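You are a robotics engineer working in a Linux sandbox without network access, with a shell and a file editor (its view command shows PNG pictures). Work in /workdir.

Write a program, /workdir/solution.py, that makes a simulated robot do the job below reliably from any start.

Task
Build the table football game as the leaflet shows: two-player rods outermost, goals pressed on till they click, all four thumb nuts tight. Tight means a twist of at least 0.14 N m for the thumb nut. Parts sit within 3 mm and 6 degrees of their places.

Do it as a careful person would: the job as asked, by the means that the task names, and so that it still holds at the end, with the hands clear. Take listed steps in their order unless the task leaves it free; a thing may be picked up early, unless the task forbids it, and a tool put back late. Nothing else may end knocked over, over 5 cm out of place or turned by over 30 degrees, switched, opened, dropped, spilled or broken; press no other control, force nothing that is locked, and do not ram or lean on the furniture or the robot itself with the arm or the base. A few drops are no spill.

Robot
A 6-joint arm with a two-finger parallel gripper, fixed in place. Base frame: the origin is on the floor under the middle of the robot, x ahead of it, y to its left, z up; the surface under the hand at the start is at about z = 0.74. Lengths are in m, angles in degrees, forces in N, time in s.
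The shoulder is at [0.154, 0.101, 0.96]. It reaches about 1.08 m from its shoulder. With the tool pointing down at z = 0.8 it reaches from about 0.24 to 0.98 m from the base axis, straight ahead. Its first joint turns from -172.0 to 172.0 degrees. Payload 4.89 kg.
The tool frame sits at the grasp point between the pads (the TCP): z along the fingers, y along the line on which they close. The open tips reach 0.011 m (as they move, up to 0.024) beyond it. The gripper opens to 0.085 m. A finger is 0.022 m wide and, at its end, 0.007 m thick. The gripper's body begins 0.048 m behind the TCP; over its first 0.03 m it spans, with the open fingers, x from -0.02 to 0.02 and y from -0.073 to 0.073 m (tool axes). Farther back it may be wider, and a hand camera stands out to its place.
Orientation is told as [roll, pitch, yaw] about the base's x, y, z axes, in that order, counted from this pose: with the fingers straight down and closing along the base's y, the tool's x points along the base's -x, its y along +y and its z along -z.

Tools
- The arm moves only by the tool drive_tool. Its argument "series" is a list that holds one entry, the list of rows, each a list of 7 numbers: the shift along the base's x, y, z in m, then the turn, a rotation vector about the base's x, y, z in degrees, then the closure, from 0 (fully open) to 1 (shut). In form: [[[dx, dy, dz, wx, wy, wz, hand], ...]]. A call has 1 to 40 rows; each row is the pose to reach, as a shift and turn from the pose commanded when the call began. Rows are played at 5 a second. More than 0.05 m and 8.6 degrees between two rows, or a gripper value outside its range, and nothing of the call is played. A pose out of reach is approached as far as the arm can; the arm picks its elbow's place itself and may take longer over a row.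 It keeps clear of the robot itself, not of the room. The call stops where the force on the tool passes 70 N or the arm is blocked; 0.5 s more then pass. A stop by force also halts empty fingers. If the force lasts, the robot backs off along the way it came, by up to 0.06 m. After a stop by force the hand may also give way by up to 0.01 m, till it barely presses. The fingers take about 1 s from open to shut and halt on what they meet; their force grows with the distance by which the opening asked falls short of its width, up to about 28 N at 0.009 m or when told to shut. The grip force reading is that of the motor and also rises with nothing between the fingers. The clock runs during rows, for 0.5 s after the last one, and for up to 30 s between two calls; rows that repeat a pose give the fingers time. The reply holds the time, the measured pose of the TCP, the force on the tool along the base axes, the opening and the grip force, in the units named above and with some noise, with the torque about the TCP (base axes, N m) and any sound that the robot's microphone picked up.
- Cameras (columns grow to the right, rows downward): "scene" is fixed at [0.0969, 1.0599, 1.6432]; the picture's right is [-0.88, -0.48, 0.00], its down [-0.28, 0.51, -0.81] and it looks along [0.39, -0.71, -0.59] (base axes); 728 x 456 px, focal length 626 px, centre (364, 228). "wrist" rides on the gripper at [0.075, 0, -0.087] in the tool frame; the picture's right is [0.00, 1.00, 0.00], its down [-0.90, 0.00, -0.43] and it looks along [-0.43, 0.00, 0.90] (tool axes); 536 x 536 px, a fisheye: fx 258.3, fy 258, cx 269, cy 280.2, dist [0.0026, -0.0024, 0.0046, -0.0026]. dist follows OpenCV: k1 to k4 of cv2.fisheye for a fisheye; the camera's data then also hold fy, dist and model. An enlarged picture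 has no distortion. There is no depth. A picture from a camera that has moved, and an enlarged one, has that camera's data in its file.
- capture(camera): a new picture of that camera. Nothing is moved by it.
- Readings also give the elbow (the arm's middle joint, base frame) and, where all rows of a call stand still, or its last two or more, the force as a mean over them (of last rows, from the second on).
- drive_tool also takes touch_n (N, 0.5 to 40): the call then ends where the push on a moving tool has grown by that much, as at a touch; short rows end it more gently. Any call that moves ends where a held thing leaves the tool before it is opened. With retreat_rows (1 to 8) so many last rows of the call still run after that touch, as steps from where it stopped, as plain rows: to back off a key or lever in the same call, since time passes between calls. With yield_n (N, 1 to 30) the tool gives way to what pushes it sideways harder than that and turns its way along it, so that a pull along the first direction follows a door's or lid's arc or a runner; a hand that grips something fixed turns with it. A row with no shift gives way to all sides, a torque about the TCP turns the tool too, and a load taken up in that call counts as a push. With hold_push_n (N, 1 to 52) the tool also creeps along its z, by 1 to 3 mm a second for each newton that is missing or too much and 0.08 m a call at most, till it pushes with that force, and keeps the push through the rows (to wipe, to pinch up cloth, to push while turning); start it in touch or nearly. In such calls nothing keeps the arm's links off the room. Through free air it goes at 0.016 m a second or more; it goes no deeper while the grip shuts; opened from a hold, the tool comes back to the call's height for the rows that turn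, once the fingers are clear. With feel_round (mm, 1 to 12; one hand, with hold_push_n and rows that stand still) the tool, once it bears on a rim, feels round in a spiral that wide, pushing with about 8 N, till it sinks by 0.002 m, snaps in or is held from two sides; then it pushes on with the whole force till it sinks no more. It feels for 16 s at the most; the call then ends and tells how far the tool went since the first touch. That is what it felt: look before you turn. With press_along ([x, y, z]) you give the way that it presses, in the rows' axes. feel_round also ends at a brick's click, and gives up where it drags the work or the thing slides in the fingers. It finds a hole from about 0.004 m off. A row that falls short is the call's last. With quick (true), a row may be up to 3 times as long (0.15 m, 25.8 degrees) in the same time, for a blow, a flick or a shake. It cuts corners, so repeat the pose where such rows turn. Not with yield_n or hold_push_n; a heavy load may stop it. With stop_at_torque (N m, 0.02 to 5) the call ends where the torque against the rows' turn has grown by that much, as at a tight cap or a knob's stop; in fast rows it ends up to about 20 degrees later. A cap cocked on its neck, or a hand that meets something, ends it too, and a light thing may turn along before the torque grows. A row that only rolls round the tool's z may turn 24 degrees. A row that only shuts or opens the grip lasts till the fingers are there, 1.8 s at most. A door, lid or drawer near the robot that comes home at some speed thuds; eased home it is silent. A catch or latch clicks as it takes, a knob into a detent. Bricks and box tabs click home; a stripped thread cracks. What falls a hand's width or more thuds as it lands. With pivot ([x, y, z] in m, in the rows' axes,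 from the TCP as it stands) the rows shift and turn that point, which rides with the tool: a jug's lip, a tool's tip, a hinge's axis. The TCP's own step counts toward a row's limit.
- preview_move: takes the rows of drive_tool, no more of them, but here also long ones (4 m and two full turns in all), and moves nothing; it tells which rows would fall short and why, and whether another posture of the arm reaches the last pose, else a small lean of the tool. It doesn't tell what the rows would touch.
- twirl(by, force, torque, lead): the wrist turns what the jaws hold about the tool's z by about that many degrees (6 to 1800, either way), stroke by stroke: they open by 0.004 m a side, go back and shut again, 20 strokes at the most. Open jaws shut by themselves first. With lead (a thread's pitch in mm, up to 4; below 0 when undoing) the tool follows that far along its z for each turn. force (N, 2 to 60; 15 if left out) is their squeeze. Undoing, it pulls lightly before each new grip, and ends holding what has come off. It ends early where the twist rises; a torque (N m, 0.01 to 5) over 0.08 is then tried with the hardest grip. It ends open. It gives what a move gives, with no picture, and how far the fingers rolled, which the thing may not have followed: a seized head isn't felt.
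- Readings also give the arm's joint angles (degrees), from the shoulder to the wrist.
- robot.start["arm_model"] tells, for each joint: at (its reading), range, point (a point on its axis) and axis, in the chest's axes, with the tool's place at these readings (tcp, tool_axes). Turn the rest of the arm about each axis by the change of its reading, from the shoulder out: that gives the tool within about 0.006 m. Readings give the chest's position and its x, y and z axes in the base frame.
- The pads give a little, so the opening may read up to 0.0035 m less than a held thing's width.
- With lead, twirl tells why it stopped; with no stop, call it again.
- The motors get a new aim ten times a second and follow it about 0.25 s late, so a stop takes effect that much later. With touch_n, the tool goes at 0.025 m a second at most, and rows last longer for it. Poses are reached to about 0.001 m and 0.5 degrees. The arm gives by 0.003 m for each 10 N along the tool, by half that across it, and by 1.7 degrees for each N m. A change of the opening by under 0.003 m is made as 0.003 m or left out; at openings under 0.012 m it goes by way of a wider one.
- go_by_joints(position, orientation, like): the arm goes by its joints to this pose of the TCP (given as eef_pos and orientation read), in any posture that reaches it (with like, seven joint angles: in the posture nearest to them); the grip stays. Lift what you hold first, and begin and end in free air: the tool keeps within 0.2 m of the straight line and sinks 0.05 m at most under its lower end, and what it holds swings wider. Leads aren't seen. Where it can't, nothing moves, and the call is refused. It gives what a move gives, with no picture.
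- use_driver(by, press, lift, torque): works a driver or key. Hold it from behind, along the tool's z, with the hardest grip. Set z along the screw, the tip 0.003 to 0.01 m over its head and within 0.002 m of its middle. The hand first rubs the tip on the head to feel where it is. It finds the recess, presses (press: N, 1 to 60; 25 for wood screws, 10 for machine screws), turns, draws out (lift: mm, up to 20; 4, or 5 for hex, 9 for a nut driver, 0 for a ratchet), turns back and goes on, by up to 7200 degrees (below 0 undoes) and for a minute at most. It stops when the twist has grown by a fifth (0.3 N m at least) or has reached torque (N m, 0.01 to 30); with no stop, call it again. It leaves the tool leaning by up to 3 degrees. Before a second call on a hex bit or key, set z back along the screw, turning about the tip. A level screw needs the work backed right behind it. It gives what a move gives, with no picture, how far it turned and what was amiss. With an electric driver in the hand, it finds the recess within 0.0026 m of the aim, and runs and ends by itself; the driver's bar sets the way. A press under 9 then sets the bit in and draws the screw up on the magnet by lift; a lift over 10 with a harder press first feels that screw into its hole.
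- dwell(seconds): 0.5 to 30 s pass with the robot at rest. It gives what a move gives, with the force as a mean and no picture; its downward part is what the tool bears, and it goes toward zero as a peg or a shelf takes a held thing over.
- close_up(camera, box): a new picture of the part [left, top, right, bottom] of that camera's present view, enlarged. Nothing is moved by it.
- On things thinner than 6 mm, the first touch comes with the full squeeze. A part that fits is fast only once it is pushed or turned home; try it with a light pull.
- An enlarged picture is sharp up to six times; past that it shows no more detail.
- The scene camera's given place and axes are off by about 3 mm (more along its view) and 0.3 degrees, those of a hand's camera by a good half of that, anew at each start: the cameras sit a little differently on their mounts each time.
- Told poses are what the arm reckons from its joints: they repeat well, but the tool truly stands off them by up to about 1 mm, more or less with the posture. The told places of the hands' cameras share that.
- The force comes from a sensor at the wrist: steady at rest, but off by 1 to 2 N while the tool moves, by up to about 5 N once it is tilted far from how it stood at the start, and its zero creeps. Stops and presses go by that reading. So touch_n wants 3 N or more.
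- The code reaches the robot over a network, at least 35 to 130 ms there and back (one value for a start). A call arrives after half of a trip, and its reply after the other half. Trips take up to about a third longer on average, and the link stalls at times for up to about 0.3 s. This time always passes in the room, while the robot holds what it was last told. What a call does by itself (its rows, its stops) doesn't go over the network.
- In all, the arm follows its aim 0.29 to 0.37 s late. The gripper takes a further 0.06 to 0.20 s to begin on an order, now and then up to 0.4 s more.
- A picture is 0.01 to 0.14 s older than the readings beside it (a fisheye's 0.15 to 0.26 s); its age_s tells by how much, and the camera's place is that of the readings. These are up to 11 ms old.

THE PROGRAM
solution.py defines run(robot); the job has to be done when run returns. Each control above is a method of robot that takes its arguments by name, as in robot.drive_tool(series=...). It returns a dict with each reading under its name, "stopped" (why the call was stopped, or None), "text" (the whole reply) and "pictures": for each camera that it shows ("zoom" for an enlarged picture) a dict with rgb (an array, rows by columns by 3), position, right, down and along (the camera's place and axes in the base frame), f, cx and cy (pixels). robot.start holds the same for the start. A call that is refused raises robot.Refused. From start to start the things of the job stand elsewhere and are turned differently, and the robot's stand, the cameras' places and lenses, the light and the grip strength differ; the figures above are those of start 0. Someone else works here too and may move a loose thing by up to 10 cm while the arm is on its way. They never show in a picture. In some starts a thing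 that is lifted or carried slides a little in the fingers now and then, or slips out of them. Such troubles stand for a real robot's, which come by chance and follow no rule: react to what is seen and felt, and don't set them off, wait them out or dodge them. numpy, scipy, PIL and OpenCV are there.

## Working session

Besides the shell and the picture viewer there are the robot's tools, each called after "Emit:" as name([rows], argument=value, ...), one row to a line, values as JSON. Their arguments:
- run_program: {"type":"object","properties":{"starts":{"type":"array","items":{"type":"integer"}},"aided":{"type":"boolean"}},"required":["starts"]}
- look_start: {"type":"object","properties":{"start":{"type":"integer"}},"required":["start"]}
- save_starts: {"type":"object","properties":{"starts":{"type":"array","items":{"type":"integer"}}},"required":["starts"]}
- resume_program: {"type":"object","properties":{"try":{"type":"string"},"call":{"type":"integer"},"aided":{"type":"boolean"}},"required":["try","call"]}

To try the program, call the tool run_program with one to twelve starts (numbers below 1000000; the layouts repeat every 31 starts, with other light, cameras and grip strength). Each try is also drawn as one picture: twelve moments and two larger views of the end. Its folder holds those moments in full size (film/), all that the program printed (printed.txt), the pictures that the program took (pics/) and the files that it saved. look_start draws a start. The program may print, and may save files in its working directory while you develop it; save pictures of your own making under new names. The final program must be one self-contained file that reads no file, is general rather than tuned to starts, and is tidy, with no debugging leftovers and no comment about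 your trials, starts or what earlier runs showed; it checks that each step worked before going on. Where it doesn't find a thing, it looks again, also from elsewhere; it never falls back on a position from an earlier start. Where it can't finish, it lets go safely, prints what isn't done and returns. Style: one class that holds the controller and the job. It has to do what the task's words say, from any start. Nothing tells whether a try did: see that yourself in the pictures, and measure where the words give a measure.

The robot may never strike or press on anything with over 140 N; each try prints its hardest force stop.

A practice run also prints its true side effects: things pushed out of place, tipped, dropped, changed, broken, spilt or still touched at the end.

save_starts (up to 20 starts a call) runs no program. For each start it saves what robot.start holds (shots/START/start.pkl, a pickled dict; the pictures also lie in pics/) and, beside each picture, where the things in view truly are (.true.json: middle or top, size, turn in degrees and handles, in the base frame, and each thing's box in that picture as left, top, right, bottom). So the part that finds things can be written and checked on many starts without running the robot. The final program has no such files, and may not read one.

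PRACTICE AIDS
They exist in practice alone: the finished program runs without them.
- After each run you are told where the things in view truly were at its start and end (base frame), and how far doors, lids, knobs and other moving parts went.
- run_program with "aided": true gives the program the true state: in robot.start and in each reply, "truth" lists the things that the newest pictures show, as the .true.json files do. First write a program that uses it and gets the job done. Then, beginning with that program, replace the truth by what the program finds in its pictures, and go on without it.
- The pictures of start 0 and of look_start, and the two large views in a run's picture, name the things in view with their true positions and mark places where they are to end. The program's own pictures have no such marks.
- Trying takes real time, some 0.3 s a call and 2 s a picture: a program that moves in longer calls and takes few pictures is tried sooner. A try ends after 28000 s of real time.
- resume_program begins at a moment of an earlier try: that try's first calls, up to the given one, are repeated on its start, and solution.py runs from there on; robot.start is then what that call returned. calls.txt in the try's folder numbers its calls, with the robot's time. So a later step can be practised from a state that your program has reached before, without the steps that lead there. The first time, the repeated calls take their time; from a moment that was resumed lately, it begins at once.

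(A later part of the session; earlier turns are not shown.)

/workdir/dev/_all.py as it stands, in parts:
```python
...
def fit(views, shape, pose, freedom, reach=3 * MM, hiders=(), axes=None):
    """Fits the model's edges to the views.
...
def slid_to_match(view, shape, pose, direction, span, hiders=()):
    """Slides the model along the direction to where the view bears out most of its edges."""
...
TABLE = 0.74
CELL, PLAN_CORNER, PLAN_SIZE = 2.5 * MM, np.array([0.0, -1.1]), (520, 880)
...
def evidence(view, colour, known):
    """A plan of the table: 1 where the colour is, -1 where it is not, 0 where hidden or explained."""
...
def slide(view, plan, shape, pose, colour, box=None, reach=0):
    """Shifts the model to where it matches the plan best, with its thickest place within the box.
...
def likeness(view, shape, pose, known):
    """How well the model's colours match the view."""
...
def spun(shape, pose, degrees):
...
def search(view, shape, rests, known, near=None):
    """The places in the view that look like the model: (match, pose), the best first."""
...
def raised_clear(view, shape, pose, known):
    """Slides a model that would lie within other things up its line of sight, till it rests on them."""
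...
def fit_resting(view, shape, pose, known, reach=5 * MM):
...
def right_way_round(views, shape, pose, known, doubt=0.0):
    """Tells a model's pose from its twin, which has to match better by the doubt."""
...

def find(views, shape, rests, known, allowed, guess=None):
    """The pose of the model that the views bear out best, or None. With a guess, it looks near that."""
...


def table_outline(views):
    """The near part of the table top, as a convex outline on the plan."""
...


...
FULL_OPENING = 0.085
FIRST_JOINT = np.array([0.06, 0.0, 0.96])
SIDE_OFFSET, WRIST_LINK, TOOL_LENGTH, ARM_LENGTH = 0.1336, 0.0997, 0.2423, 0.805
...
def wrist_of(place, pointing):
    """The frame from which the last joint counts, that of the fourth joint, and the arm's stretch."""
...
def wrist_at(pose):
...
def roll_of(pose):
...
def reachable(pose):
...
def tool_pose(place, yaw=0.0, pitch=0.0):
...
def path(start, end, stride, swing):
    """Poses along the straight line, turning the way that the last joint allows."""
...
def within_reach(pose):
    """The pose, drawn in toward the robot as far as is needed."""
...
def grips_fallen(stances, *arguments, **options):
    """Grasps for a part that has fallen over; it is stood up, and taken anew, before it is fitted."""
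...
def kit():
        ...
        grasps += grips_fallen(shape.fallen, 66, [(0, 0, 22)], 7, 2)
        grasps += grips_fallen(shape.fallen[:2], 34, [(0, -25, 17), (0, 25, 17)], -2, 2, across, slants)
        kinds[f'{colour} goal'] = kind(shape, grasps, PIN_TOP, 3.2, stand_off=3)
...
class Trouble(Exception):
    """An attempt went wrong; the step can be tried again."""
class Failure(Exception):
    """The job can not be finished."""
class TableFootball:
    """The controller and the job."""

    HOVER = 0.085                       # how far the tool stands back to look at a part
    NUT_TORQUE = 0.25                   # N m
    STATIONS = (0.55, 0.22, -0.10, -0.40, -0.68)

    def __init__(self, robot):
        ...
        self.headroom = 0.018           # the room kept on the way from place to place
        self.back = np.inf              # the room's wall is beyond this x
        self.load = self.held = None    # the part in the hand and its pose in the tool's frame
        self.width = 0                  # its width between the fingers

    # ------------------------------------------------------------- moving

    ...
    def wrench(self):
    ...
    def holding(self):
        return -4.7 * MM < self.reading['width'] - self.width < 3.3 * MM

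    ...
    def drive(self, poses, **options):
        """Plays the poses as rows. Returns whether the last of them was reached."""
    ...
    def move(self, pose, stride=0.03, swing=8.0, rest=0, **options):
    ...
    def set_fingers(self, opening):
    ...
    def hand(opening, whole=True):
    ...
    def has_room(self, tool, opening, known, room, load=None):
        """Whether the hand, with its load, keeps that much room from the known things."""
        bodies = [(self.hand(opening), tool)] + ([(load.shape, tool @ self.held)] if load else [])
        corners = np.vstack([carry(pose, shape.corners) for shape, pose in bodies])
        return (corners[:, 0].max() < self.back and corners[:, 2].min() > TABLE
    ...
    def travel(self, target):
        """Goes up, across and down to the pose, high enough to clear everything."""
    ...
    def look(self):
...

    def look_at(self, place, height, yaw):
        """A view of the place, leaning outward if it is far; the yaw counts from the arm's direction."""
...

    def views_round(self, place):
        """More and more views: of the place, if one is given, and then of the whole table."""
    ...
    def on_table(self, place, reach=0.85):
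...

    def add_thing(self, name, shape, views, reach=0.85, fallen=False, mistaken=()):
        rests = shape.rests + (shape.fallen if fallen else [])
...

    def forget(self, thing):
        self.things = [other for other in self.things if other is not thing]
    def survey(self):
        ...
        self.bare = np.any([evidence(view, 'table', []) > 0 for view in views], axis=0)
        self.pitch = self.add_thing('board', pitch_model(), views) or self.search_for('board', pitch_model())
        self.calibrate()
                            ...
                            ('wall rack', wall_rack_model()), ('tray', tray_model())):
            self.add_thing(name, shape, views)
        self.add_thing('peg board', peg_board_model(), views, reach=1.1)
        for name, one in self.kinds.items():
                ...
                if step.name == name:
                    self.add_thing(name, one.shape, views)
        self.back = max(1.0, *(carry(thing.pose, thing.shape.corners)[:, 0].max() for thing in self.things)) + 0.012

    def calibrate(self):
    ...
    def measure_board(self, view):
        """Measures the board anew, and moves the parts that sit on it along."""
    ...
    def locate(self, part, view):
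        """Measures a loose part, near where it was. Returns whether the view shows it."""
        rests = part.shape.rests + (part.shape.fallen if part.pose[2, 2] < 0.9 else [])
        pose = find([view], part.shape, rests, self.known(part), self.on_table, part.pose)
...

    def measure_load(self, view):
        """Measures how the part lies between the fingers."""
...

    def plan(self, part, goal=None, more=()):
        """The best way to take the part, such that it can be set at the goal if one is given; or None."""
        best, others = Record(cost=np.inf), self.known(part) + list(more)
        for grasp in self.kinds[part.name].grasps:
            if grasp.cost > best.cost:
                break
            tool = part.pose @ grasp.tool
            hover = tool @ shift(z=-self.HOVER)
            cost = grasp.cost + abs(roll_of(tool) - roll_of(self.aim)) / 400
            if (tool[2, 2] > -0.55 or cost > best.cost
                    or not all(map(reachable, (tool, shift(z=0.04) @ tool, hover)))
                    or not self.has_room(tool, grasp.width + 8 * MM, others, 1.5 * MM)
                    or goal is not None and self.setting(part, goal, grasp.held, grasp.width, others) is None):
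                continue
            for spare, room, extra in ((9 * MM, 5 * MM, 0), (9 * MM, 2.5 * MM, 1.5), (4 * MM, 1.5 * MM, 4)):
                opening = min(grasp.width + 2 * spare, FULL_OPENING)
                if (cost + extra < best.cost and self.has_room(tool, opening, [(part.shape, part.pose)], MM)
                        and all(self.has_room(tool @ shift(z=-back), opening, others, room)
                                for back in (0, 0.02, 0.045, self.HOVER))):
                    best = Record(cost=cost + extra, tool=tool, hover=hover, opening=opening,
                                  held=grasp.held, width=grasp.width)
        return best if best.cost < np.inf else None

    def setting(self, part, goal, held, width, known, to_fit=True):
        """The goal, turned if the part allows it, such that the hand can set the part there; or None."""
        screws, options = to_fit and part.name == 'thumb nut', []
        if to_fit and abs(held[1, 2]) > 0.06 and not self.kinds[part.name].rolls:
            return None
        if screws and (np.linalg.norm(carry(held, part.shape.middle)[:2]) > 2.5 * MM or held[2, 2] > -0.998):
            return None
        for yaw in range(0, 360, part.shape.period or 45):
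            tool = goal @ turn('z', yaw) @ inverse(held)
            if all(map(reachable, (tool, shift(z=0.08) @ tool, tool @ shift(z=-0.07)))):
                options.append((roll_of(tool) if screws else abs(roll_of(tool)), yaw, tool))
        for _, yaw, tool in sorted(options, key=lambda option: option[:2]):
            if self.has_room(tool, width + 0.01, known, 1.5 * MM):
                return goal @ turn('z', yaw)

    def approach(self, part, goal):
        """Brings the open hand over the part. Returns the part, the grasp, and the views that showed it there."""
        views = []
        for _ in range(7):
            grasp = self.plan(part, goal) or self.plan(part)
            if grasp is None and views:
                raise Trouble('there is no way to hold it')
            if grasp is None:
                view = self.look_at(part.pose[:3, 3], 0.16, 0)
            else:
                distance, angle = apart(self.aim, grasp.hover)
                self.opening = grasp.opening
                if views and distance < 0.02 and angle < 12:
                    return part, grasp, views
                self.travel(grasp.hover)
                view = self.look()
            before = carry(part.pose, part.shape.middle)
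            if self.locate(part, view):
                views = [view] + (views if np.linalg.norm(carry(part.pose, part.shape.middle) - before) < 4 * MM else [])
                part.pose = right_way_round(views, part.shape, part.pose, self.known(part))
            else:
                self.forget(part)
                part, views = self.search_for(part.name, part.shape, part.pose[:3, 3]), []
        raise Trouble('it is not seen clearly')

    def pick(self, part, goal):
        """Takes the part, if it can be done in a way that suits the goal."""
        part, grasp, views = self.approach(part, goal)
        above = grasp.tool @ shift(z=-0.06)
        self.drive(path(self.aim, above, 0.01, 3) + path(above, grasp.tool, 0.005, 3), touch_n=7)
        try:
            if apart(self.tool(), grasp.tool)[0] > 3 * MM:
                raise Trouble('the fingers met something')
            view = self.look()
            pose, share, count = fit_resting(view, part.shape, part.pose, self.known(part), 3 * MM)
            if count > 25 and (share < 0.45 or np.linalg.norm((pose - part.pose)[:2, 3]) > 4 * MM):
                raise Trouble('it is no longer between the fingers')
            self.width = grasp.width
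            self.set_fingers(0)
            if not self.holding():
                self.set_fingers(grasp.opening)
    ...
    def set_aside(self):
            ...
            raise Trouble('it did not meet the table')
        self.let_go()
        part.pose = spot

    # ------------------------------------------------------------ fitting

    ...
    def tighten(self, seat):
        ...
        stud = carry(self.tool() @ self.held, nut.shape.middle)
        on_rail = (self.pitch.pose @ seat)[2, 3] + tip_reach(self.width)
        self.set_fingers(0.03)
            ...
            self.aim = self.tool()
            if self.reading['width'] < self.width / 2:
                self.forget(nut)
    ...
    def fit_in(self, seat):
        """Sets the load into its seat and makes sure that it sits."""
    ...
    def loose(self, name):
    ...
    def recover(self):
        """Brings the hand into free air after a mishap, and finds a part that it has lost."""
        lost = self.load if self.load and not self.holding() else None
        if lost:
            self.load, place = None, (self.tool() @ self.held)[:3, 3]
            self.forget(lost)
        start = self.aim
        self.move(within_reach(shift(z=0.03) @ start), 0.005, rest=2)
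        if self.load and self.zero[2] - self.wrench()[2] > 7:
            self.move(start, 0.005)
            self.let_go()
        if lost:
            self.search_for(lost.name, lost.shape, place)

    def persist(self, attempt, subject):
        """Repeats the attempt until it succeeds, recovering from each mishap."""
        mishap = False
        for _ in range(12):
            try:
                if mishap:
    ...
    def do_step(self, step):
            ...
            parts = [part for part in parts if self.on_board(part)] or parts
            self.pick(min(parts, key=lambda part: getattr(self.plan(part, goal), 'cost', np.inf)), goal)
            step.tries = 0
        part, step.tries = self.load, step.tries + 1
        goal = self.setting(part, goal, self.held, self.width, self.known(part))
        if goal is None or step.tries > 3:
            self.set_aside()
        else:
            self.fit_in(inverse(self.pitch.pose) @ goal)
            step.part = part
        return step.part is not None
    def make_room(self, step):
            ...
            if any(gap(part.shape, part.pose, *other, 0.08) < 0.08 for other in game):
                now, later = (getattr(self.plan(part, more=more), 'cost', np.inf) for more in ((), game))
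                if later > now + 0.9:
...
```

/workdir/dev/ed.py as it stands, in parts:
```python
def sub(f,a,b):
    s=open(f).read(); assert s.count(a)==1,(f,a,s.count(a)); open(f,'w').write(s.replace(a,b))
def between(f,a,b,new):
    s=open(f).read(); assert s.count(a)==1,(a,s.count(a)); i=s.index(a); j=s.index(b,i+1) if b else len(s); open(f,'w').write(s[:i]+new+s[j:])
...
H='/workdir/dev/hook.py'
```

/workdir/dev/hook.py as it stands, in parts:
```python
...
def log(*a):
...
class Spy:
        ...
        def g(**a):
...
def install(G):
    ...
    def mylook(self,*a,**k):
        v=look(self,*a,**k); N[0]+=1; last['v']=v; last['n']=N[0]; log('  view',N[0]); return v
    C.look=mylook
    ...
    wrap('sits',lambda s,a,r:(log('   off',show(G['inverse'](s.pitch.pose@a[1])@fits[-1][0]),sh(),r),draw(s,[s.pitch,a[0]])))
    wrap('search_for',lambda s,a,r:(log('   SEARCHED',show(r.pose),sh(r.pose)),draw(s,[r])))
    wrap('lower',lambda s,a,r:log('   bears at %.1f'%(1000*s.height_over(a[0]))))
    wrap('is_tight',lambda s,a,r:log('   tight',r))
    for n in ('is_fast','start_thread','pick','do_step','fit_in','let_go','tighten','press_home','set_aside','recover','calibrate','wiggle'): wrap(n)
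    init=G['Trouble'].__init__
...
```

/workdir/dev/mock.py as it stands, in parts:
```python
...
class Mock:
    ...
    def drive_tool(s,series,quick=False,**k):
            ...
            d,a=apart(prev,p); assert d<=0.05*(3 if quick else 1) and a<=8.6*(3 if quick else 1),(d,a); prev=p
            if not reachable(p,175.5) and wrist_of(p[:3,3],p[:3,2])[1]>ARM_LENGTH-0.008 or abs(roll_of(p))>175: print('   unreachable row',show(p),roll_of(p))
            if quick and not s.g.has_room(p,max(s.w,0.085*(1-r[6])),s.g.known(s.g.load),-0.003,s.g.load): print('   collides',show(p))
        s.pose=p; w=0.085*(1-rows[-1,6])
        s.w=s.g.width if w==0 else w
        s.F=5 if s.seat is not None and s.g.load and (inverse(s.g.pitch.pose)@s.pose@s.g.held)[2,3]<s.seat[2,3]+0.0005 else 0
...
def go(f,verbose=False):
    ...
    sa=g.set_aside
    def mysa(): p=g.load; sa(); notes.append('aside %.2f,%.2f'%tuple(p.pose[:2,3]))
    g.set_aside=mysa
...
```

```bash
cd /workdir/dev && cat > /tmp/e1.py <<'EOF'
from ed import *
# ---- search
between(D,'def find(views','def table_outline','''def clashes(shape, pose, known):
    return any(gap(shape, pose, *other, 0) < -4.5 * MM for other in known)


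def find(views, shape, rests, known, allowed, guess=None):
    """The pose of the model that the views bear out best, or None. With a guess, it looks near that."""
    near = None if guess is None else carry(guess, shape.middle)
    tries = [(match, pose, view) for view in views for match, pose in search(view, shape, rests, known, near)
             if match > 0.25 and allowed(carry(pose, shape.middle))]
    tries = sorted(tries, key=lambda one: -one[0])[:5]
    tries = [(raised_clear(view, shape, pose, known) if shape.radius < 0.06 else pose, view)
             for match, pose, view in tries if match > tries[0][0] - 0.3]
    best, found = 0.85, None
    for start, view in tries + [(guess, view) for view in views if guess is not None]:
        pose, share, _ = fit_resting(view, shape, start, known)
        twins = [spun(shape, pose, by) for by in ((0, 180) if shape.twin else (0,))]
        match = max(likeness(view, shape, twin, known) for twin in twins)
        echo = max([likeness(other, shape, pose, known) for other in views if other is not view], default=0)
        merit = match + share + 0.4 * echo - 0.3 * clashes(shape, pose, known) + 0.1 * (start is guess)
        if match > 0.25 and merit > best and (guess is None or share > 0.55):
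            best, found, witness = merit, pose, view
    if found is not None and shape.repeats:
        found = slid_to_match(witness, shape, found, found[:3, 0], 0.08, known)
        found = fit_resting(witness, shape, found, known, 3 * MM)[0]
    return None if found is None else right_way_round(views, shape, found, known)


def climbed(views, shape, pose, known):
    """Lifts and tilts the model, step by step, to where its outline matches the views best."""
    def judged(pose):
        match, pose = slide(views[0], plans[0], shape, pose, shape.colour, reach=3)
        return match + sum(slide(view, plan, shape, pose, shape.colour)[0]
                           for view, plan in zip(views[1:], plans[1:])), pose

    plans = [evidence(view, shape.colour, known) for view in views]
    ray, heart = unit(views[0].pose[:3, 3] - carry(pose, shape.heart)), shift(*shape.heart)
    levers = [max(np.delete(shape.high - shape.low, k).max() / 2, 0.03) for k in range(3)]
    best, pose = max((judged(shift(*ray * rise) @ pose) for rise in np.arange(0, 0.08, 0.01)), key=lambda one: one[0])
    for size in (12 * MM, 6 * MM, 3 * MM):
        for _ in range(12):
            moves = [shift(*ray * step) @ pose for step in (-size, size)]
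            moves += [pose @ heart @ small_motion(np.r_[0, 0, 0, axis * step / lever]) @ inverse(heart)
                      for axis, lever in zip(np.eye(3), levers) for step in (-size, size)]
            match, moved = max(map(judged, moves), key=lambda one: one[0])
            if match < best + 0.004:
                break
            best, pose = match, moved
    return pose


def find_fallen(views, shape, known, near):
    """The pose of a model that may lie anyhow, also on other things, from views of it from several sides; or None."""
    tries = [one for view in views for one in search(view, shape, shape.rests + shape.fallen, known, near)]
    starts = []
    for match, pose in sorted(tries, key=lambda one: -one[0]):
        if match > 0.15 and all(np.dot(apart(pose, other), (1, MM)) > 0.03 for other in starts):
            starts += [pose, spun(shape, pose, 180)] if shape.period else [pose]
    best, found = 0.95, None
    for start, free in itertools.product(starts[:10], (False, True)):
        pose = climbed(views, shape, start, known) if free else start
        freedom = (5, 5, 5, 8, 8, 8) if free or shape.slack else (5, 5, 1, 0.3, 0.3, 5)
        for reach in (6 * MM, 3 * MM):
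            pose, share, _ = fit(views, shape, pose, freedom, reach, known, axes=np.eye(4))
        match = np.mean([likeness(view, shape, pose, known) for view in views])
        merit = match + share - 0.2 * clashes(shape, pose, known) - 0.06 * free
        if match > 0.25 and share > 0.5 and merit > best:
            best, found = merit, pose
    return None if found is None else right_way_round(views, shape, found, known)


''')
# ---- control
sub(F,"""        self.load = self.held = None    # the part in the hand and its pose in the tool's frame
        self.width = 0                  # its width between the fingers
""","""        self.load = self.held = None    # the part in the hand and its pose in the tool's frame
        self.grasp = None               # the way in which it was taken
        self.misses = []                # the tool's poses at grasps that failed
""")
sub(F,"return -4.7 * MM < self.reading['width'] - self.width < 3.3 * MM","return self.reading['width'] > max(self.grasp.width - 4.7 * MM, 0.5 * MM)")
sub(F,"""        bodies = [(self.hand(opening), tool)] + ([(load.shape, tool @ self.held)] if load else [])
""","""        bodies = [(self.hand(opening), tool), (wrist_model(), wrist_at(tool).fourth)]
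        bodies += [(load.shape, tool @ self.held)] if load else []
""")
between(F,'    def look_at(self','    def views_round','''    def look_at(self, place, height, yaw, side=0):
        """A view of the place, leaning outward if it is far; the yaw counts from the arm's direction."""
        self.opening = self.opening if self.load else FULL_OPENING
        spot = shift(*place[:2], TABLE) @ turn('z', heading(place - FIRST_JOINT))
        for rise, lean in sorted(itertools.product(range(10), range(5)), key=sum):
            pose = spot @ turn('xy', side, -10 * lean) @ tool_pose([0, 0, height + 0.02 * rise], yaw - 12) @ shift(x=-0.04)
            if reachable(pose) and self.has_room(pose, self.opening, self.known(self.load), 0.02, self.load):
                self.travel(pose)
                break
        return self.look()

''')
between(F,'    def add_thing(self','    def forget','''    def place(self, thing, pose):
        """Notes where the thing is; the room's wall is no nearer than that."""
        if thing.name == 'ball' or not thing.shape.period and pose[2, 2] > 0.97:
            pose = shift(*carry(pose, thing.shape.middle) - thing.shape.middle)
        thing.pose = pose
        self.back = max(self.back, carry(pose, thing.shape.corners)[:, 0].max() + 0.012)

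    def add_thing(self, name, shape, pose):
        if pose is not None:
            self.things.append(Record(name=name, shape=shape, pose=None, seat=None))
            self.place(self.things[-1], pose)
            return self.things[-1]

    def spot(self, name, shape, views, reach=0.85):
        pose = find(views, shape, shape.rests, self.known(), lambda place: self.on_table(place, reach))
        return self.add_thing(name, shape, pose)

    def search_for(self, name, shape, place=None):
        """Looks for a thing from one place after another, and measures what looks like it from three sides."""
        mistaken = []
        for view in self.views_round(place):
            for match, pose in search(view, shape, shape.rests + shape.fallen, self.known())[:6]:
                near = carry(pose, shape.middle)
                tried = sum(np.linalg.norm(near - other) < 0.04 for other in mistaken)
                if match > 0.2 + 0.2 * tried and self.on_table(near) and len(mistaken) < 15:
                    views = [self.look_at(near, 0.14 + shape.radius / 2, 60 * tried, side) for side in (0, 25, -25)]
                    if thing := self.add_thing(name, shape, find_fallen(views, shape, self.known(), near)):
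                        return thing
                    mistaken.append(near)
        raise Trouble(f'the {name} is not to be seen')

    def find_again(self, part):
        self.forget(part)
        return self.search_for(part.name, part.shape, carry(part.pose, part.shape.middle))

''')
sub(F,"self.add_thing('board', pitch_model(), views) or","self.spot('board', pitch_model(), views) or")
sub(F,"            self.add_thing(name, shape, views)\n","            self.spot(name, shape, views)\n")
sub(F,"self.add_thing('peg board'","self.spot('peg board'")
sub(F,"""                    self.add_thing(name, one.shape, views)
        self.back = max(1.0, *(carry(thing.pose, thing.shape.corners)[:, 0].max() for thing in self.things)) + 0.012
""","""                    self.spot(name, one.shape, views)
""")
sub(F,"self.back = np.inf              # the room's wall is beyond this x","self.back = 1.012               # the room's wall is beyond this x")
between(F,'        rests = part.shape.rests + (','    def measure_load','''        rests = part.shape.rests if part.pose[2, 2] > 0.9 else []
        pose = find([view], part.shape, rests, self.known(part), self.on_table, part.pose)
        if pose is not None:
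            self.place(part, pose)
        return pose is not None

''')
between(F,'    def plan(self','    def approach','''    def plan(self, part, goal=None, more=()):
        """The best way to take the part; it has a cost of infinity if there is none.

        Best is a grasp that can fit it at the goal; else one that can stand it up elsewhere.
        """
        best, others = Record(cost=np.inf), self.known(part) + list(more)
        for grasp in self.kinds[part.name].grasps:
            if grasp.cost + self.DETOUR * (goal is None) > best.cost:
                break
            tool = part.pose @ grasp.tool
            lacking = TABLE + MM - carry(tool, self.hand(grasp.width).corners)[:, 2].min()
            tool = shift(z=np.clip(lacking, 0, 4 * MM)) @ tool
            hover = tool @ shift(z=-self.HOVER)
            if tool[2, 2] > -0.55 or not all(map(reachable, (tool, shift(z=0.04) @ tool, hover))):
                continue
            cost = grasp.cost + 6 * (1 + tool[2, 2]) + abs(roll_of(tool) - roll_of(self.aim)) / 400
            cost += 4 * sum(np.dot(apart(tool, miss), (1, MM)) < 0.02 for miss in self.misses)
            if cost > best.cost or not self.has_room(tool, grasp.width + 8 * MM, others, 1.5 * MM):
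                continue
            left = self.setting(part, goal, grasp, grasp.held, others)
            cost += self.DETOUR * (left is None or left[2, 2] < 0.99)
            left = self.stance_for(part, grasp, grasp.held) if left is None else left
            cost += 20 * (2 if left is None else 1 - left[2, 2])
            for spare, room, extra in ((9 * MM, 5 * MM, 0), (9 * MM, 2.5 * MM, 1.5), (4 * MM, 1.5 * MM, 4)):
                opening = min(grasp.width + 2 * spare, FULL_OPENING)
                if (cost + extra < best.cost and self.has_room(tool, opening, [(part.shape, part.pose)], MM)
                        and all(self.has_room(tool @ shift(z=-back), opening, others, room)
                                for back in (0, 0.02, 0.045, self.HOVER))):
                    best = Record(cost=cost + extra, tool=tool, hover=hover, opening=opening, grasp=grasp)
        return best

    def can_set(self, tool, grasp, known):
        return (all(map(reachable, (tool, shift(z=0.08) @ tool, tool @ shift(z=-0.07))))
                and self.has_room(tool, grasp.width + 0.01, known, 1.5 * MM))

    def setting(self, part, goal, grasp, held, known):
        """The goal, turned as far as the part allows it, such that the hand can fit the part there; or None."""
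        screws = part.name == 'thumb nut'
        crooked = np.linalg.norm(carry(held, part.shape.middle)[:2]) > 2.5 * MM or held[2, 2] > -0.998
        if goal is None or not grasp.fits or screws and crooked:
            return None
        goals = sorted((goal @ turn('z', yaw) for yaw in range(0, 360, part.shape.period or 45)),
                       key=lambda one: (float if screws else abs)(roll_of(one @ inverse(held))))
        goals += [goal @ turn('y', roll) for roll in (20, -20, 40, -40, 55, -55) if part.shape.slack]
        for one in goals:
            tool = one @ inverse(held)
            if abs(tool[2, 1]) < 0.62 and self.can_set(tool, grasp, known):
                return one

    def stance_for(self, part, grasp, held):
        """The most upright pose, over z = 0, in which the hand can let the part go; or None."""
        stances = [stance @ turn('z', yaw) for stance in part.shape.stances for yaw in range(0, 360, part.shape.period or 360)]
        for stance in sorted(stances, key=lambda stance: -stance[2, 2]):
            tool = stance @ inverse(held)
            lacking = 2 * MM - carry(tool, self.hand(grasp.width + 0.01).corners)[:, 2].min()
            if tool[2, 2] < -0.55 and lacking < 0.01:
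                return shift(z=max(lacking, 0)) @ stance

''')
between(F,'    def approach(self','    # ------------------------------------------------------------ fitting','''    def approach(self, part, goal):
        """Brings the open hand over the part. Returns the part, the plan, and the views that showed it there."""
        views = []
        for _ in range(7):
            plan = self.plan(part, goal)
            if plan.cost == np.inf and views:
                self.find_again(part)
                raise Trouble('there is no way to hold it')
            if plan.cost == np.inf:
                view = self.look_at(part.pose[:3, 3], 0.16, 0)
            else:
                distance, angle = apart(self.aim, plan.hover)
                self.opening = plan.opening
                if views and distance < 0.02 and angle < 12:
                    return part, plan, views
                self.travel(plan.hover)
                view = self.look()
            before = carry(part.pose, part.shape.middle)
            if self.locate(part, view):
                views = [view] + (views if np.linalg.norm(carry(part.pose, part.shape.middle) - before) < 4 * MM else [])
                part.pose = right_way_round(views, part.shape, part.pose, self.known(part))
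            else:
                part, views = self.find_again(part), []
        raise Trouble('it is not seen clearly')

    def pick(self, part, goal):
        """Takes the part, if it can be done in a way that suits the goal."""
        part, plan, views = self.approach(part, goal)
        above, self.grasp = plan.tool @ shift(z=-0.06), plan.grasp
        self.drive(path(self.aim, above, 0.01, 3) + path(above, plan.tool, 0.005, 3), touch_n=7)
        try:
            if apart(self.tool(), plan.tool)[0] > 3 * MM:
                raise Trouble('the fingers met something')
            view = self.look()
            pose, share, count = fit_resting(view, part.shape, part.pose, self.known(part), 3 * MM)
            if count > 25 and (share < 0.45 or np.linalg.norm((pose - part.pose)[:2, 3]) > 4 * MM):
                raise Trouble('it is no longer between the fingers')
            self.set_fingers(0)
            if not self.holding() or self.reading['width'] > self.grasp.widest:
                self.set_fingers(plan.opening)
                raise Trouble('the fingers did not get it')
        except Trouble:
            self.misses.append(plan.tool)
            self.move(plan.hover)
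            self.find_again(part)
            raise
        x, _, z = (inverse(self.tool()) @ part.pose - self.grasp.held)[:3, 3]
        turned = inverse(part.pose) @ right_way_round([view, *views], part.shape, part.pose, self.known(part))
        self.load, self.held = part, shift(x, 0, z) @ self.grasp.held @ turned

    def let_go(self):
        part, self.load = self.load, None
        part.pose = self.tool() @ self.held
        self.set_fingers(min(max(self.grasp.width, self.reading['width']) + 0.01, FULL_OPENING))
        self.move(self.aim @ shift(z=-0.07), 0.012)

    def ledges(self, part, stance):
        """Poses of a side wall that lies flat, with room for a finger under its edge."""
        bases = [self.pitch.pose @ shift(x, y) @ turn('z', 90) for x in (0, -0.06, 0.06) for y in (-0.06, 0.06)]
        bases += [rack.pose @ shift(y=y, z=rack.shape.high[2])
                  for rack in self.loose('wall rack') for y in np.arange(-0.08, 0.09, 0.02)]
        for base, yaw in itertools.product(bases, (0, 180)):
            spot = base @ turn('z', yaw) @ shift(*-carry(stance, part.shape.middle)[:2]) @ stance
            if all(gap(part.shape, shift(z=5 * MM) @ spot, *other, 4 * MM) >= 4 * MM for other in self.known(part)):
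                yield spot

    def free_spots(self, part, stance):
        """Poses of the part in that stance on the bare table, the nearest first."""
        others = self.known(part)
        room = cv2.distanceTransform(np.uint8(self.bare), cv2.DIST_L2, 3) * CELL
        places = sorted(itertools.product(np.arange(0.36, 0.88, 0.03), np.arange(-0.6, 0.61, 0.03)),
                        key=lambda place: np.linalg.norm(place - part.pose[:2, 3]))
        places = [place for place in places if 0.38 < np.linalg.norm(place - FIRST_JOINT[:2]) < 0.82]
        for place, yaw in itertools.product(places, range(0, 360, 45)):
            spot = shift(*place, TABLE) @ turn('z', yaw) @ stance
            cells = ((carry(spot, part.shape.skin)[:, :2] - PLAN_CORNER) / CELL).astype(int)
            near_game = (np.abs(carry(inverse(self.pitch.pose) @ spot, part.shape.skin)[:, :2]) < 0.21).all(1)
            if (room[cells[:, 1], cells[:, 0]].min() > 0.02 and not near_game.any()
                    and all(gap(part.shape, spot, *other, 0.035) >= 0.035 for other in others)):
                yield spot

    def spot_for_load(self, goal):
        """Where to set the load down such that it is best taken up again."""
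        part, known = self.load, self.known(self.load)
        stance = self.stance_for(part, self.grasp, self.held)
        if stance is None:
            stance = shift(z=0.01 - carry(self.tool() @ self.held, part.shape.corners)[:, 2].min()) @ self.tool() @ self.held
            stance[:2, 3] = 0
        spots = self.free_spots(part, stance)
        if part.name == 'side wall' and stance[2, 2] < 0.5:
            spots = itertools.chain(self.ledges(part, stance), spots)
        best, found, before = np.inf, None, part.pose
        for spot in itertools.islice((spot for spot in spots if self.can_set(spot @ inverse(self.held), self.grasp, known)), 24):
            part.pose = spot
            cost = self.plan(part, goal).cost - self.DETOUR * (goal is None)
            if found is None or cost < best - 0.5:
                best, found = cost, spot
            if best < 2:
                break
        part.pose = before
        if found is None:
            raise Trouble('there is no room to set it down')
        return found

    def set_aside(self, goal=None):
        """Stands the load on the table, where it can be taken anew."""
        spot = self.spot_for_load(goal)
        self.travel(shift(z=0.015) @ spot @ inverse(self.held))
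        if self.move(shift(z=-0.035) @ self.aim, 1.5 * MM, touch_n=4):
            raise Trouble('it did not meet the table')
        part = self.load
        self.let_go()
        part.pose = spot

''')
sub(F,"    NUT_TORQUE = 0.25 ","    DETOUR = 10                         # the cost of having to take a part a second time\n    NUT_TORQUE = 0.25 ")
sub(F,"tip_reach(self.width)","tip_reach(self.grasp.width)")
sub(F,"< self.width / 2:","< self.grasp.width / 2:")
sub(F,"""            self.let_go()
            view = self.look()
            self.measure_board(view)
""","""            self.let_go()
            view, seat = self.look(), levelled(seat, seat[2, 3])
            self.measure_board(view)
""")
between(F,"        lost = self.load if self.load","    def persist",'''        lost = self.load if self.load and not self.holding() else None
        if lost:
            self.load, lost.pose = None, self.tool() @ self.held
            self.forget(lost)
        start = self.aim
        self.move(within_reach(shift(z=0.03) @ start), 0.005, rest=2)
        if self.load and self.zero[2] - self.wrench()[2] > 7:
            self.move(start, 0.005)
            self.let_go()
        if lost:
            self.find_again(lost)

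''')
sub(F,"for _ in range(12):\n            try:","for _ in range(16):\n            try:")
sub(F,"key=lambda part: getattr(self.plan(part, goal), 'cost', np.inf)), goal)","key=lambda part: self.plan(part, goal).cost), goal)")
sub(F,"""        goal = self.setting(part, goal, self.held, self.width, self.known(part))
        if goal is None or step.tries > 3:
            self.set_aside()
        else:
            self.fit_in(inverse(self.pitch.pose) @ goal)
""","""        setting = self.setting(part, goal, self.grasp, self.held, self.known(part))
        if setting is None or step.tries > 3:
            self.set_aside(goal)
        else:
            self.fit_in(inverse(self.pitch.pose) @ setting)
""")
sub(F,"now, later = (getattr(self.plan(part, more=more), 'cost', np.inf) for more in ((), game))","now, later = (self.plan(part, more=more).cost for more in ((), game))")
EOF
python3 /tmp/e1.py 2>&1 || PYTHONPATH=. python3 /tmp/e1.py; cat lib.py; grep -n "self.width\|\.stand\b\|rolls" ../src/*.py
```

```text
Traceback (most recent call last):
  File "/tmp/e1.py", line 1, in <module>
    from ed import *
ModuleNotFoundError: No module named 'ed'
import sys,glob,json,pickle,time,os
sys.path.insert(0,'/workdir/dev')
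_src=''.join(open(f).read() for f in sorted(glob.glob('/workdir/src/*.py')))
exec(compile(_src,'/workdir/dev/_all.py','exec'),globals()); open('/workdir/dev/_all.py','w').write(_src)
from vis import load
from mont import montage
np.set_printoptions(suppress=True,linewidth=160,precision=4)
def overlay(view,items,scale=1,hiders=()):
    im=cv2.resize(view.rgb[:,:,::-1].astype(np.uint8),None,fx=scale,fy=scale,interpolation=cv2.INTER_CUBIC)
    for shape,pose in items:
        e=visible_edges(view,shape,pose,hiders,most=400)
        for u in (project(view,carry(pose,e[:,:3]))+.5)*scale-.5:
            cv2.circle(im,(int(round(u[0]*16)),int(round(u[1]*16))),12,(0,255,255),-1,cv2.LINE_AA,4)
    return im
def show(pose):
    return '(%.4f %.4f %.4f | %.2f %.2f %.2f)'%(*pose[:3,3],*Rotation.from_matrix(pose[:3,:3]).as_euler('xyz',degrees=True))
../src/e_arm.py:43:    rolls = roll_of(start), roll_of(end)
../src/e_arm.py:49:            roll = rolls[0] + share * (rolls[1] - rolls[0])
```

```bash
cd /workdir/dev && cat > /tmp/e2.py <<'EOF'
from ed import *
M='/workdir/dev/mock.py'
sub(M,"if not reachable(p,175.5) and wrist_of(p[:3,3],p[:3,2])[1]>ARM_LENGTH-0.008 or abs(roll_of(p))>175:","if wrist_at(p).stretch>ARM_LENGTH+0.004 or abs(roll_of(p))>175:")
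sub(M,"s.w=s.g.width if w==0 else w","s.w=s.g.grasp.width if w==0 else w")
sub(M,"def mysa(): p=g.load; sa(); notes.append('aside %.2f,%.2f'%tuple(p.pose[:2,3]))","def mysa(*a): p=g.load; sa(*a); notes.append('aside %.2f,%.2f'%tuple(p.pose[:2,3]))")
sub(H,"    wrap('search_for',lambda s,a,r:(log('   SEARCHED',show(r.pose),sh(r.pose)),draw(s,[r])))\n","""    ff=G['find_fallen']
    def myff(views,shape,known,near):
        t0=time.process_time(); r=ff(views,shape,known,near); s=last['g']
        name=next((k for k,v in s.kinds.items() if v.shape is shape),'board')
        log('   SEARCHED' if r is not None else '   NOTHING',show(r) if r is not None else near.round(3),sh(r) if r is not None else '','%s v%d cpu %.0f'%(name,N[0],time.process_time()-t0))
        pickle.dump({'name':name,'near':near,'result':r,'things':[(t.name,t.pose) for t in s.things],'views':[{k:(v.astype(np.uint8) if k=='rgb' else v) for k,v in vars(view).items() if k not in('hiders','maps')}|{'tool':view.hiders[0][1]} for view in views]},open('fall%03d.pkl'%N[0],'wb'))
        ims=[]
        for v in views:
            im=v.rgb[:,:,::-1].astype(np.uint8).copy(); c=G['project'](v,near[None])[0]; h=int(60+shape.radius*700); k=440/(2*h)
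            im=cv2.warpAffine(im,np.float32([[k,0,k*(h-c[0])],[0,k,k*(h-c[1])]]),(440,440),flags=cv2.INTER_CUBIC)
            if r is not None:
                e=G['visible_edges'](v,shape,r,known,most=200)
                for u in (G['project'](v,G['carry'](r,e[:,:3]))-c+h)*k: cv2.circle(im,(int(round(u[0]*16)),int(round(u[1]*16))),12,(0,255,255),-1,cv2.LINE_AA,4)
            ims.append(im)
        cv2.imwrite('f%03d.jpg'%N[0],np.hstack(ims))
        return r
    G['find_fallen']=myff
    pl=C.approach
    def myap(s,part,goal):
        r=pl(s,part,goal); p=r[1]
        log('   plan cost %.1f width %.1f fits %d tilt %.0f'%(p.cost,p.grasp.width*1000,p.grasp.fits,np.degrees(np.arccos(-p.tool[2,2]))),show(r[0].pose)); return r
    C.approach=myap
""")
sub(H,"N[0]+=1; last['v']=v;","N[0]+=1; last['g']=self; last['v']=v;")
sub(H,"for n in ('is_fast',","for n in ('search_for','is_fast',")
EOF
PYTHONPATH=. python3 /tmp/e2.py; ls ../runs/01[789]_*/state*.pkl | awk -F/ '{print $3,$4}' | sed 's/state//; s/.pkl//' | sort -k1,1 -k2,2n | awk '!s[$1]++{print "../runs/"$1"/state"$2".pkl"}' > /tmp/first.txt; cat /tmp/first.txt | wc -l; (grep -E "019" /tmp/first.txt | xargs python3 mock.py 2>&1 | grep -v collides | cut -c1-250) & (grep -E "017_start[34]|018_start(5|6|7|12|13)|017_start8" /tmp/first.txt | xargs python3 mock.py 2>&1 | grep -v collides | cut -c1-250 > /tmp/m2.txt); wait; cat /tmp/m2.txt
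```

```text
24
Not done: []
../runs/019_start10/state18.pkl | 22s | 358 | calls | red goal lean 10 | blue goal lean 30 | aside 0.60,0.48 | blue three-player rod lean 3 | thumb nut lean 10 | aside 0.78,-0.39 | thumb nut lean 10 | aside 0.78,-0.39 | ball lean 10
Not done: []
../runs/019_start11/state18.pkl | 25s | 366 | calls | end wall lean 40 | aside 0.51,-0.45 | top rail lean 10 | thumb nut lean 10 | aside 0.51,-0.45 | thumb nut lean 20 | aside 0.51,-0.45 | thumb nut lean 30 | aside 0.51,-0.45 | red score bar lean 10 
Not done: []
../runs/019_start14/state18.pkl | 16s | 343 | calls | aside 0.54,-0.36 | red goal lean 8 | aside 0.51,0.60 | top rail lean 10 | top rail lean 30
Not done: []
../runs/019_start15/state18.pkl | 19s | 352 | calls | thumb nut lean 20 | aside 0.54,-0.45 | thumb nut lean 20 | aside 0.54,-0.45 | thumb nut lean 20 | aside 0.54,-0.45
Not done: []
../runs/019_start16/state18.pkl | 12s | 332 | calls | end wall lean 8 | red two-player rod lean 5
Not done: []
../runs/019_start17/state18.pkl | 16s | 347 | calls | aside 0.81,-0.30 | thumb nut lean 10 | aside 0.75,-0.42
Not done: []
../runs/019_start18/state18.pkl | 26s | 357 | calls | end wall lean 50 | aside 0.54,-0.27 | thumb nut lean 10 | aside 0.78,-0.36 | thumb nut lean 10 | aside 0.78,-0.36 | ball lean 10
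Not done: []
../runs/019_start9/state18.pkl | 16s | 350 | calls | end wall lean 22 | blue two-player rod lean 4 | thumb nut lean 20 | aside 0.48,-0.33 | thumb nut lean 40 | aside 0.48,-0.36
Not done: []
../runs/017_start3/state18.pkl | 18s | 354 | calls | end wall lean 30 | aside 0.42,-0.18 | top rail lean 10 | thumb nut lean 10 | aside 0.51,-0.48 | thumb nut lean 10 | aside 0.51,-0.48
Not done: []
../runs/017_start4/state18.pkl | 12s | 336 | calls | thumb nut lean 10 | aside 0.78,-0.39
Not done: []
../runs/017_start8/state18.pkl | 9s | 340 | calls | thumb nut lean 30 | aside 0.81,-0.33 | red score bar lean 10
Not done: []
../runs/018_start12/state18.pkl | 11s | 336 | calls | blue goal lean 10 | red two-player rod lean 3 | thumb nut lean 20 | aside 0.78,-0.39
Not done: []
../runs/018_start13/state18.pkl | 16s | 345 | calls | blue two-player rod lean 4 | thumb nut lean 10 | aside 0.81,-0.30 | thumb nut lean 20 | aside 0.78,-0.39 | red score bar lean 20 | blue score bar lean 10
Not done: []
../runs/018_start5/state18.pkl | 12s | 336 | calls | aside 0.81,-0.30
Not done: []
../runs/018_start6/state18.pkl | 16s | 348 | calls | blue goal lean 20 | aside 0.60,0.54 | red two-player rod lean 12 | thumb nut lean 10 | aside 0.78,-0.39
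Not done: []
../runs/018_start7/state18.pkl | 13s | 331 | calls | end wall lean 13 | red three-player rod lean 3 | top rail lean 10 | top rail lean 20
```

```bash
cd /workdir/dev && cat > feas.py <<'EOF'
"""Fallen parts against the kinematic stand-in: how many picks till they sit."""
from mock import *
import lib,io,contextlib
def one(f,si,rng):
    st=pickle.load(open(f,'rb')); m=Mock(st['aim']); g=TableFootball(m); m.g=g
    hook.restore(globals(),g,f)
    g.look=lambda:None; g.measure_load=lambda v:None; g.measure_board=lambda v:None
    g.locate=lambda p,v:True; g.start_thread=lambda:None; g.is_tight=lambda:True; g.is_fast=lambda:True
    lib.fit_resting=lambda v,s,p,*a:(p,1,0); lib.right_way_round=lambda v,s,p,*a:p
    def fa(p): raise Failure('no hold')
    g.find_again=fa
    def sits(p,seat,v): return apart(g.pitch.pose@seat,p.pose)[1]<5
    g.sits=sits
    low=g.lower
    def lower(seat,*a): m.seat=seat; low(seat,*a); m.seat=None
    g.lower=lower
    for s in g.steps[:si]:
        p=g.loose(s.name)[0]; p.seat=s.seat; p.pose=g.pitch.pose@s.seat; s.part=p
    step=g.steps[si]; parts=g.loose(step.name); part=parts[0]
    for o in parts[1:]: o.name='x'
    sh=part.shape; k=rng.integers(len(sh.fallen)) if sh.fallen else None
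    stance=sh.fallen[k] if sh.fallen else sh.rests[0]; home=part.pose[:2,3].copy()
    for r in np.arange(0.05,0.6,0.002):
        pose=shift(*home+rng.normal(size=2)*r/2,TABLE)@turn('z',rng.uniform(0,360))@stance
        if all(g.on_table(c) and c[0]<1.04 for c in carry(pose,sh.corners)[::5]) and all(gap(sh,pose,*o,0.003)>=0.003 for o in g.known(part)): break
    g.place(part,pose); notes=[]
    pick=g.pick
    def mypick(part,goal):
        pick(part,goal); notes.append('w%.0f t%.0f'%(g.grasp.width*1000,np.degrees(np.arccos(-g.aim[2,2]))))
        if len(notes)>6: raise Failure('loop')
    g.pick=mypick
    t0=time.time(); out=io.StringIO()
    with contextlib.redirect_stdout(out):
        try: g.persist(g.do_step,step); res='ok'
        except Failure as e: res='FAIL '+str(e)
    msgs=sorted({l.split(':')[-1].strip()[:30] for l in out.getvalue().split('\n') if l and 'collides' not in l and 'not sit' not in l})
    near=min((gap(sh,pose,t.shape,t.pose,0.05),t.name) for t in g.things if t is not part)
    print(f.split('/')[2],step.name,k,'at %.2f,%.2f yaw %.0f'%(*pose[:2,3],heading(pose[:,1])-heading(pose[:3,3]-FIRST_JOINT)),'%s %.0f'%(near[1],near[0]*1000) if near[0]<0.05 else '',res,'|'.join(notes),'%.0fs'%(time.time()-t0),*msgs,flush=True)
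if __name__=='__main__':
    fs=open('/tmp/first.txt').read().split(); seed=int(sys.argv[1])
    for n in range(int(sys.argv[2])):
        for si in map(int,sys.argv[3:]):
            rng=np.random.default_rng([seed,n,si]); one(fs[rng.integers(len(fs))],si,rng)
EOF
(timeout 550 python3 feas.py 1 8 0 2 4 > /tmp/f1.txt 2>&1 &  timeout 550 python3 feas.py 1 8 6 12 16 > /tmp/f2.txt 2>&1; wait); sort -k2,3 /tmp/f1.txt | cut -c1-170; sort -k2,3 /tmp/f2.txt | cut -c1-170
```

```text
/workdir/dev/feas.py:29: RuntimeWarning: invalid value encountered in arccos
018_start12 end wall 0 at 0.59,-0.39 yaw -133 x 4 ok w72 t40|w22 t0 2s
018_start13 end wall 1 at 0.65,-0.37 yaw 195 wall rack 7 ok w72 t40|w22 t0 2s
018_start5 end wall 0 at 0.44,-0.23 yaw 148 red three-player rod 9 ok w72 t40|w22 t0 1s
018_start7 end wall 0 at 0.96,-0.30 yaw -90 thumb nut 9 ok w72 t40|w22 t0 1s
018_start9 end wall 0 at 0.54,-0.10 yaw 98 board 13 ok w72 t40|w22 tnan 1s
019_start11 end wall 0 at 0.66,-0.49 yaw -139 board 31 ok w72 t40|w22 t0 2s
019_start14 end wall 0 at 0.64,-0.48 yaw -120 wall rack 14 ok w72 t40|w22 t0 1s
019_start15 end wall 0 at 0.67,-0.52 yaw 190 board 15 ok w72 t40|w22 t0 2s
  pick(part,goal); notes.append('w%.0f t%.0f'%(g.grasp.width*1000,np.degrees(np.arccos(-g.aim[2,2]))))
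017_start6 red goal 0 at 0.53,0.59 yaw -219 peg board 17 ok w66 t41|w66 t0 3s
018_start12 red goal 1 at 0.42,0.39 yaw -48 blue three-player rod 40 ok w66 t50|w66 t0 2s
018_start13 red goal 0 at 0.43,0.45 yaw -62  ok w66 t50 0s
018_start5 red goal 2 at 0.59,0.48 yaw 41  FAIL no hold  1s
019_start15 red goal 0 at 0.58,0.30 yaw 45 rod rack 10 ok w66 t41|w66 t0 6s
019_start18 red goal 0 at 0.60,0.33 yaw -205 blue three-player rod 17 ok w66 t50 0s
019_start18 red goal 2 at 0.61,0.34 yaw -144 blue three-player rod 17 FAIL no hold  0s
019_start9 red goal 1 at 0.69,0.34 yaw -144 rod rack 17 ok w66 t0|w66 t50|w66 t0 24s
017_start3 side wall 0 at 0.56,-0.50 yaw 144 wall rack 21 ok w8 t0 0s
017_start5 side wall 1 at 0.59,-0.41 yaw -65 wall rack 16 ok w50 t0|w8 t55 14s
018_start5 side wall 0 at 0.71,-0.40 yaw -74 wall rack 39 ok w8 t0 0s
018_start5 side wall 1 at 0.67,-0.43 yaw -54 wall rack 4 ok w50 tnan|w8 t55 13s
019_start14 side wall 1 at 0.68,-0.45 yaw -43 wall rack 23 ok w50 t0|w8 t55 13s
019_start15 side wall 0 at 0.67,-0.54 yaw 114 wall rack 5 ok w8 t0 0s
019_start18 side wall 0 at 0.68,-0.71 yaw 132 wall rack 9 ok w8 t20 0s
019_start9 side wall 1 at 0.48,-0.38 yaw -20 board 10 ok w50 t0|w8 t55 13s
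/workdir/dev/feas.py:29: RuntimeWarning: invalid value encountered in arccos
  pick(part,goal); notes.append('w%.0f t%.0f'%(g.grasp.width*1000,np.degrees(np.arccos(-g.aim[2,2]))))
017_start4 red score bar 1 at 0.57,0.57 yaw -46 blue score bar 12 ok w25 t0|w4 t40|w16 tnan 8s
017_start5 red score bar 1 at 0.70,0.48 yaw -6 tray 18 ok w4 t40|w16 t0 1s
018_start11 red score bar 0 at 0.65,0.43 yaw 96 peg board 12 ok w25 t0|w4 t40|w16 t0 6s
018_start11 red score bar 1 at 0.65,0.44 yaw -198 blue score bar 34 ok w4 t40|w16 t0 2s
018_start5 red score bar 0 at 0.70,0.45 yaw -41 tray 20 ok w4 t40|w16 t0 1s
018_start7 red score bar 1 at 0.56,0.32 yaw 127  ok w4 t40|w16 t0 1s
019_start10 red score bar 1 at 0.68,0.54 yaw 44 ball 20 ok w4 t40|w16 t0 1s
019_start15 red score bar 1 at 0.72,0.38 yaw -145 tray 18 ok w4 t0|w4 t40|w16 t0 7s
017_start4 red three-player rod 0 at 0.39,0.30 yaw -67  ok w6 t0|w6 t39 3s
017_start4 red three-player rod 0 at 0.52,0.29 yaw 60 board 22 ok w6 t0|w6 t39 2s
017_start7 red three-player rod 1 at 0.50,0.02 yaw -101 blue two-player rod 25 ok w6 t0|w6 t55 3s
018_start12 red three-player rod 0 at 0.46,0.14 yaw -11 board 14 ok w6 t0|w6 t39 2s
019_start14 red three-player rod 1 at 0.47,-0.09 yaw -72  ok w6 t0|w6 t55 3s
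019_start16 red three-player rod 1 at 0.47,0.19 yaw 78 blue score bar 17 ok w6 t0|w6 t55 2s
019_start17 red three-player rod 0 at 0.45,0.25 yaw -10 rod rack 8 ok w6 t0|w6 t39 2s
019_start9 red three-player rod 1 at 0.50,-0.12 yaw -85  ok w6 t0|w6 t55 3s
017_start11 thumb nut 0 at 0.87,-0.35 yaw -27 board 30 ok w20 t0|w20 t50|w20 t0 8s
017_start9 thumb nut 0 at 0.89,-0.36 yaw -96 x 37 ok w20 t0|w20 t40|w20 t0 10s
018_start13 thumb nut 0 at 0.87,-0.13 yaw -1 blue two-player rod 44 ok w20 t0|w20 t40|w20 t0 7s
018_start13 thumb nut 0 at 0.89,-0.12 yaw 110 x 27 ok w20 t0|w20 t40|w20 t0 7s
019_start15 thumb nut 0 at 0.81,-0.35 yaw -36 board 27 ok w20 t10|w20 t50|w20 t0 10s
019_start15 thumb nut 0 at 0.83,-0.35 yaw -137 board 48 FAIL no hold  0s
019_start16 thumb nut 0 at 0.52,-0.48 yaw -114  ok w20 t50|w20 t0 1s
019_start18 thumb nut 0 at 0.64,-0.34 yaw 176 board 29 ok w20 t0|w20 t50|w20 t0 7s
```

```bash
cd /workdir/dev && cat > /tmp/e3.py <<'EOF'
from ed import *
sub(E,"        grasps += grips_fallen(shape.fallen[:2], 34,","        grasps += grips_fallen(shape.fallen[2:], 66, [(-15, 0, 25), (15, 0, 25)], 2, 2)\n        grasps += grips_fallen(shape.fallen[:2], 34,")
sub('/workdir/dev/feas.py',"np.arccos(-g.aim[2,2])","np.arccos(min(1,-g.aim[2,2]))")
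sub('/workdir/dev/feas.py',"    def fa(p): raise Failure('no hold')","    def fa(p): globals()['G']=g,p; raise Failure('no hold')")
sub(H,"np.arccos(-p.tool[2,2])","np.arccos(min(1,-p.tool[2,2]))")
EOF
PYTHONPATH=. python3 /tmp/e3.py; cat > /tmp/t.py <<'EOF'
import feas
from feas import *
fs=open('/tmp/first.txt').read().split()
for n in range(8):
    rng=np.random.default_rng([1,n,4]); f=fs[rng.integers(len(fs))]
    if 'start5' in f or 'start18' in f: one(f,4,rng)
for n in range(8):
    rng=np.random.default_rng([1,n,12]); f=fs[rng.integers(len(fs))]
    if 'start15' in f: one(f,12,rng)
g,p=feas.G
print(show(p.pose),g.back)
for gr in g.kinds[p.name].grasps:
    t=p.pose@gr.tool
    if t[2,2]<-0.98: print(gr.cost,show(t),reachable(t),reachable(t@shift(z=-.085)),'%.0f'%roll_of(t),g.has_room(t,0.028,[],0.0015),g.has_room(t,0.028,[(p.shape,p.pose)],0.001),[(o.name) for o in g.things if o is not p and not g.has_room(t,0.028,[(o.shape,o.pose)],0.0015)][:3])
EOF
PYTHONPATH=. python3 /tmp/t.py 2>&1 | cut -c1-200 | head -30
```

```text
Traceback (most recent call last):
  File "/tmp/t.py", line 1, in <module>
    import feas
  File "/workdir/dev/feas.py", line 2, in <module>
    from mock import *
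  File "/workdir/dev/mock.py", line 2, in <module>
    from lib import *
  File "/workdir/dev/lib.py", line 4, in <module>
    exec(compile(_src,'/workdir/dev/_all.py','exec'),globals()); open('/workdir/dev/_all.py','w').write(_src)
    ~~~~^^^^^^^^^^^^^^^^^^^^^^^^^^^^^^^^^^^^^^^^^^^^^^^^^^^^^^^
  File "/workdir/dev/_all.py", line 13, in <module>
    import cv2
ModuleNotFoundError: No module named 'cv2'
```

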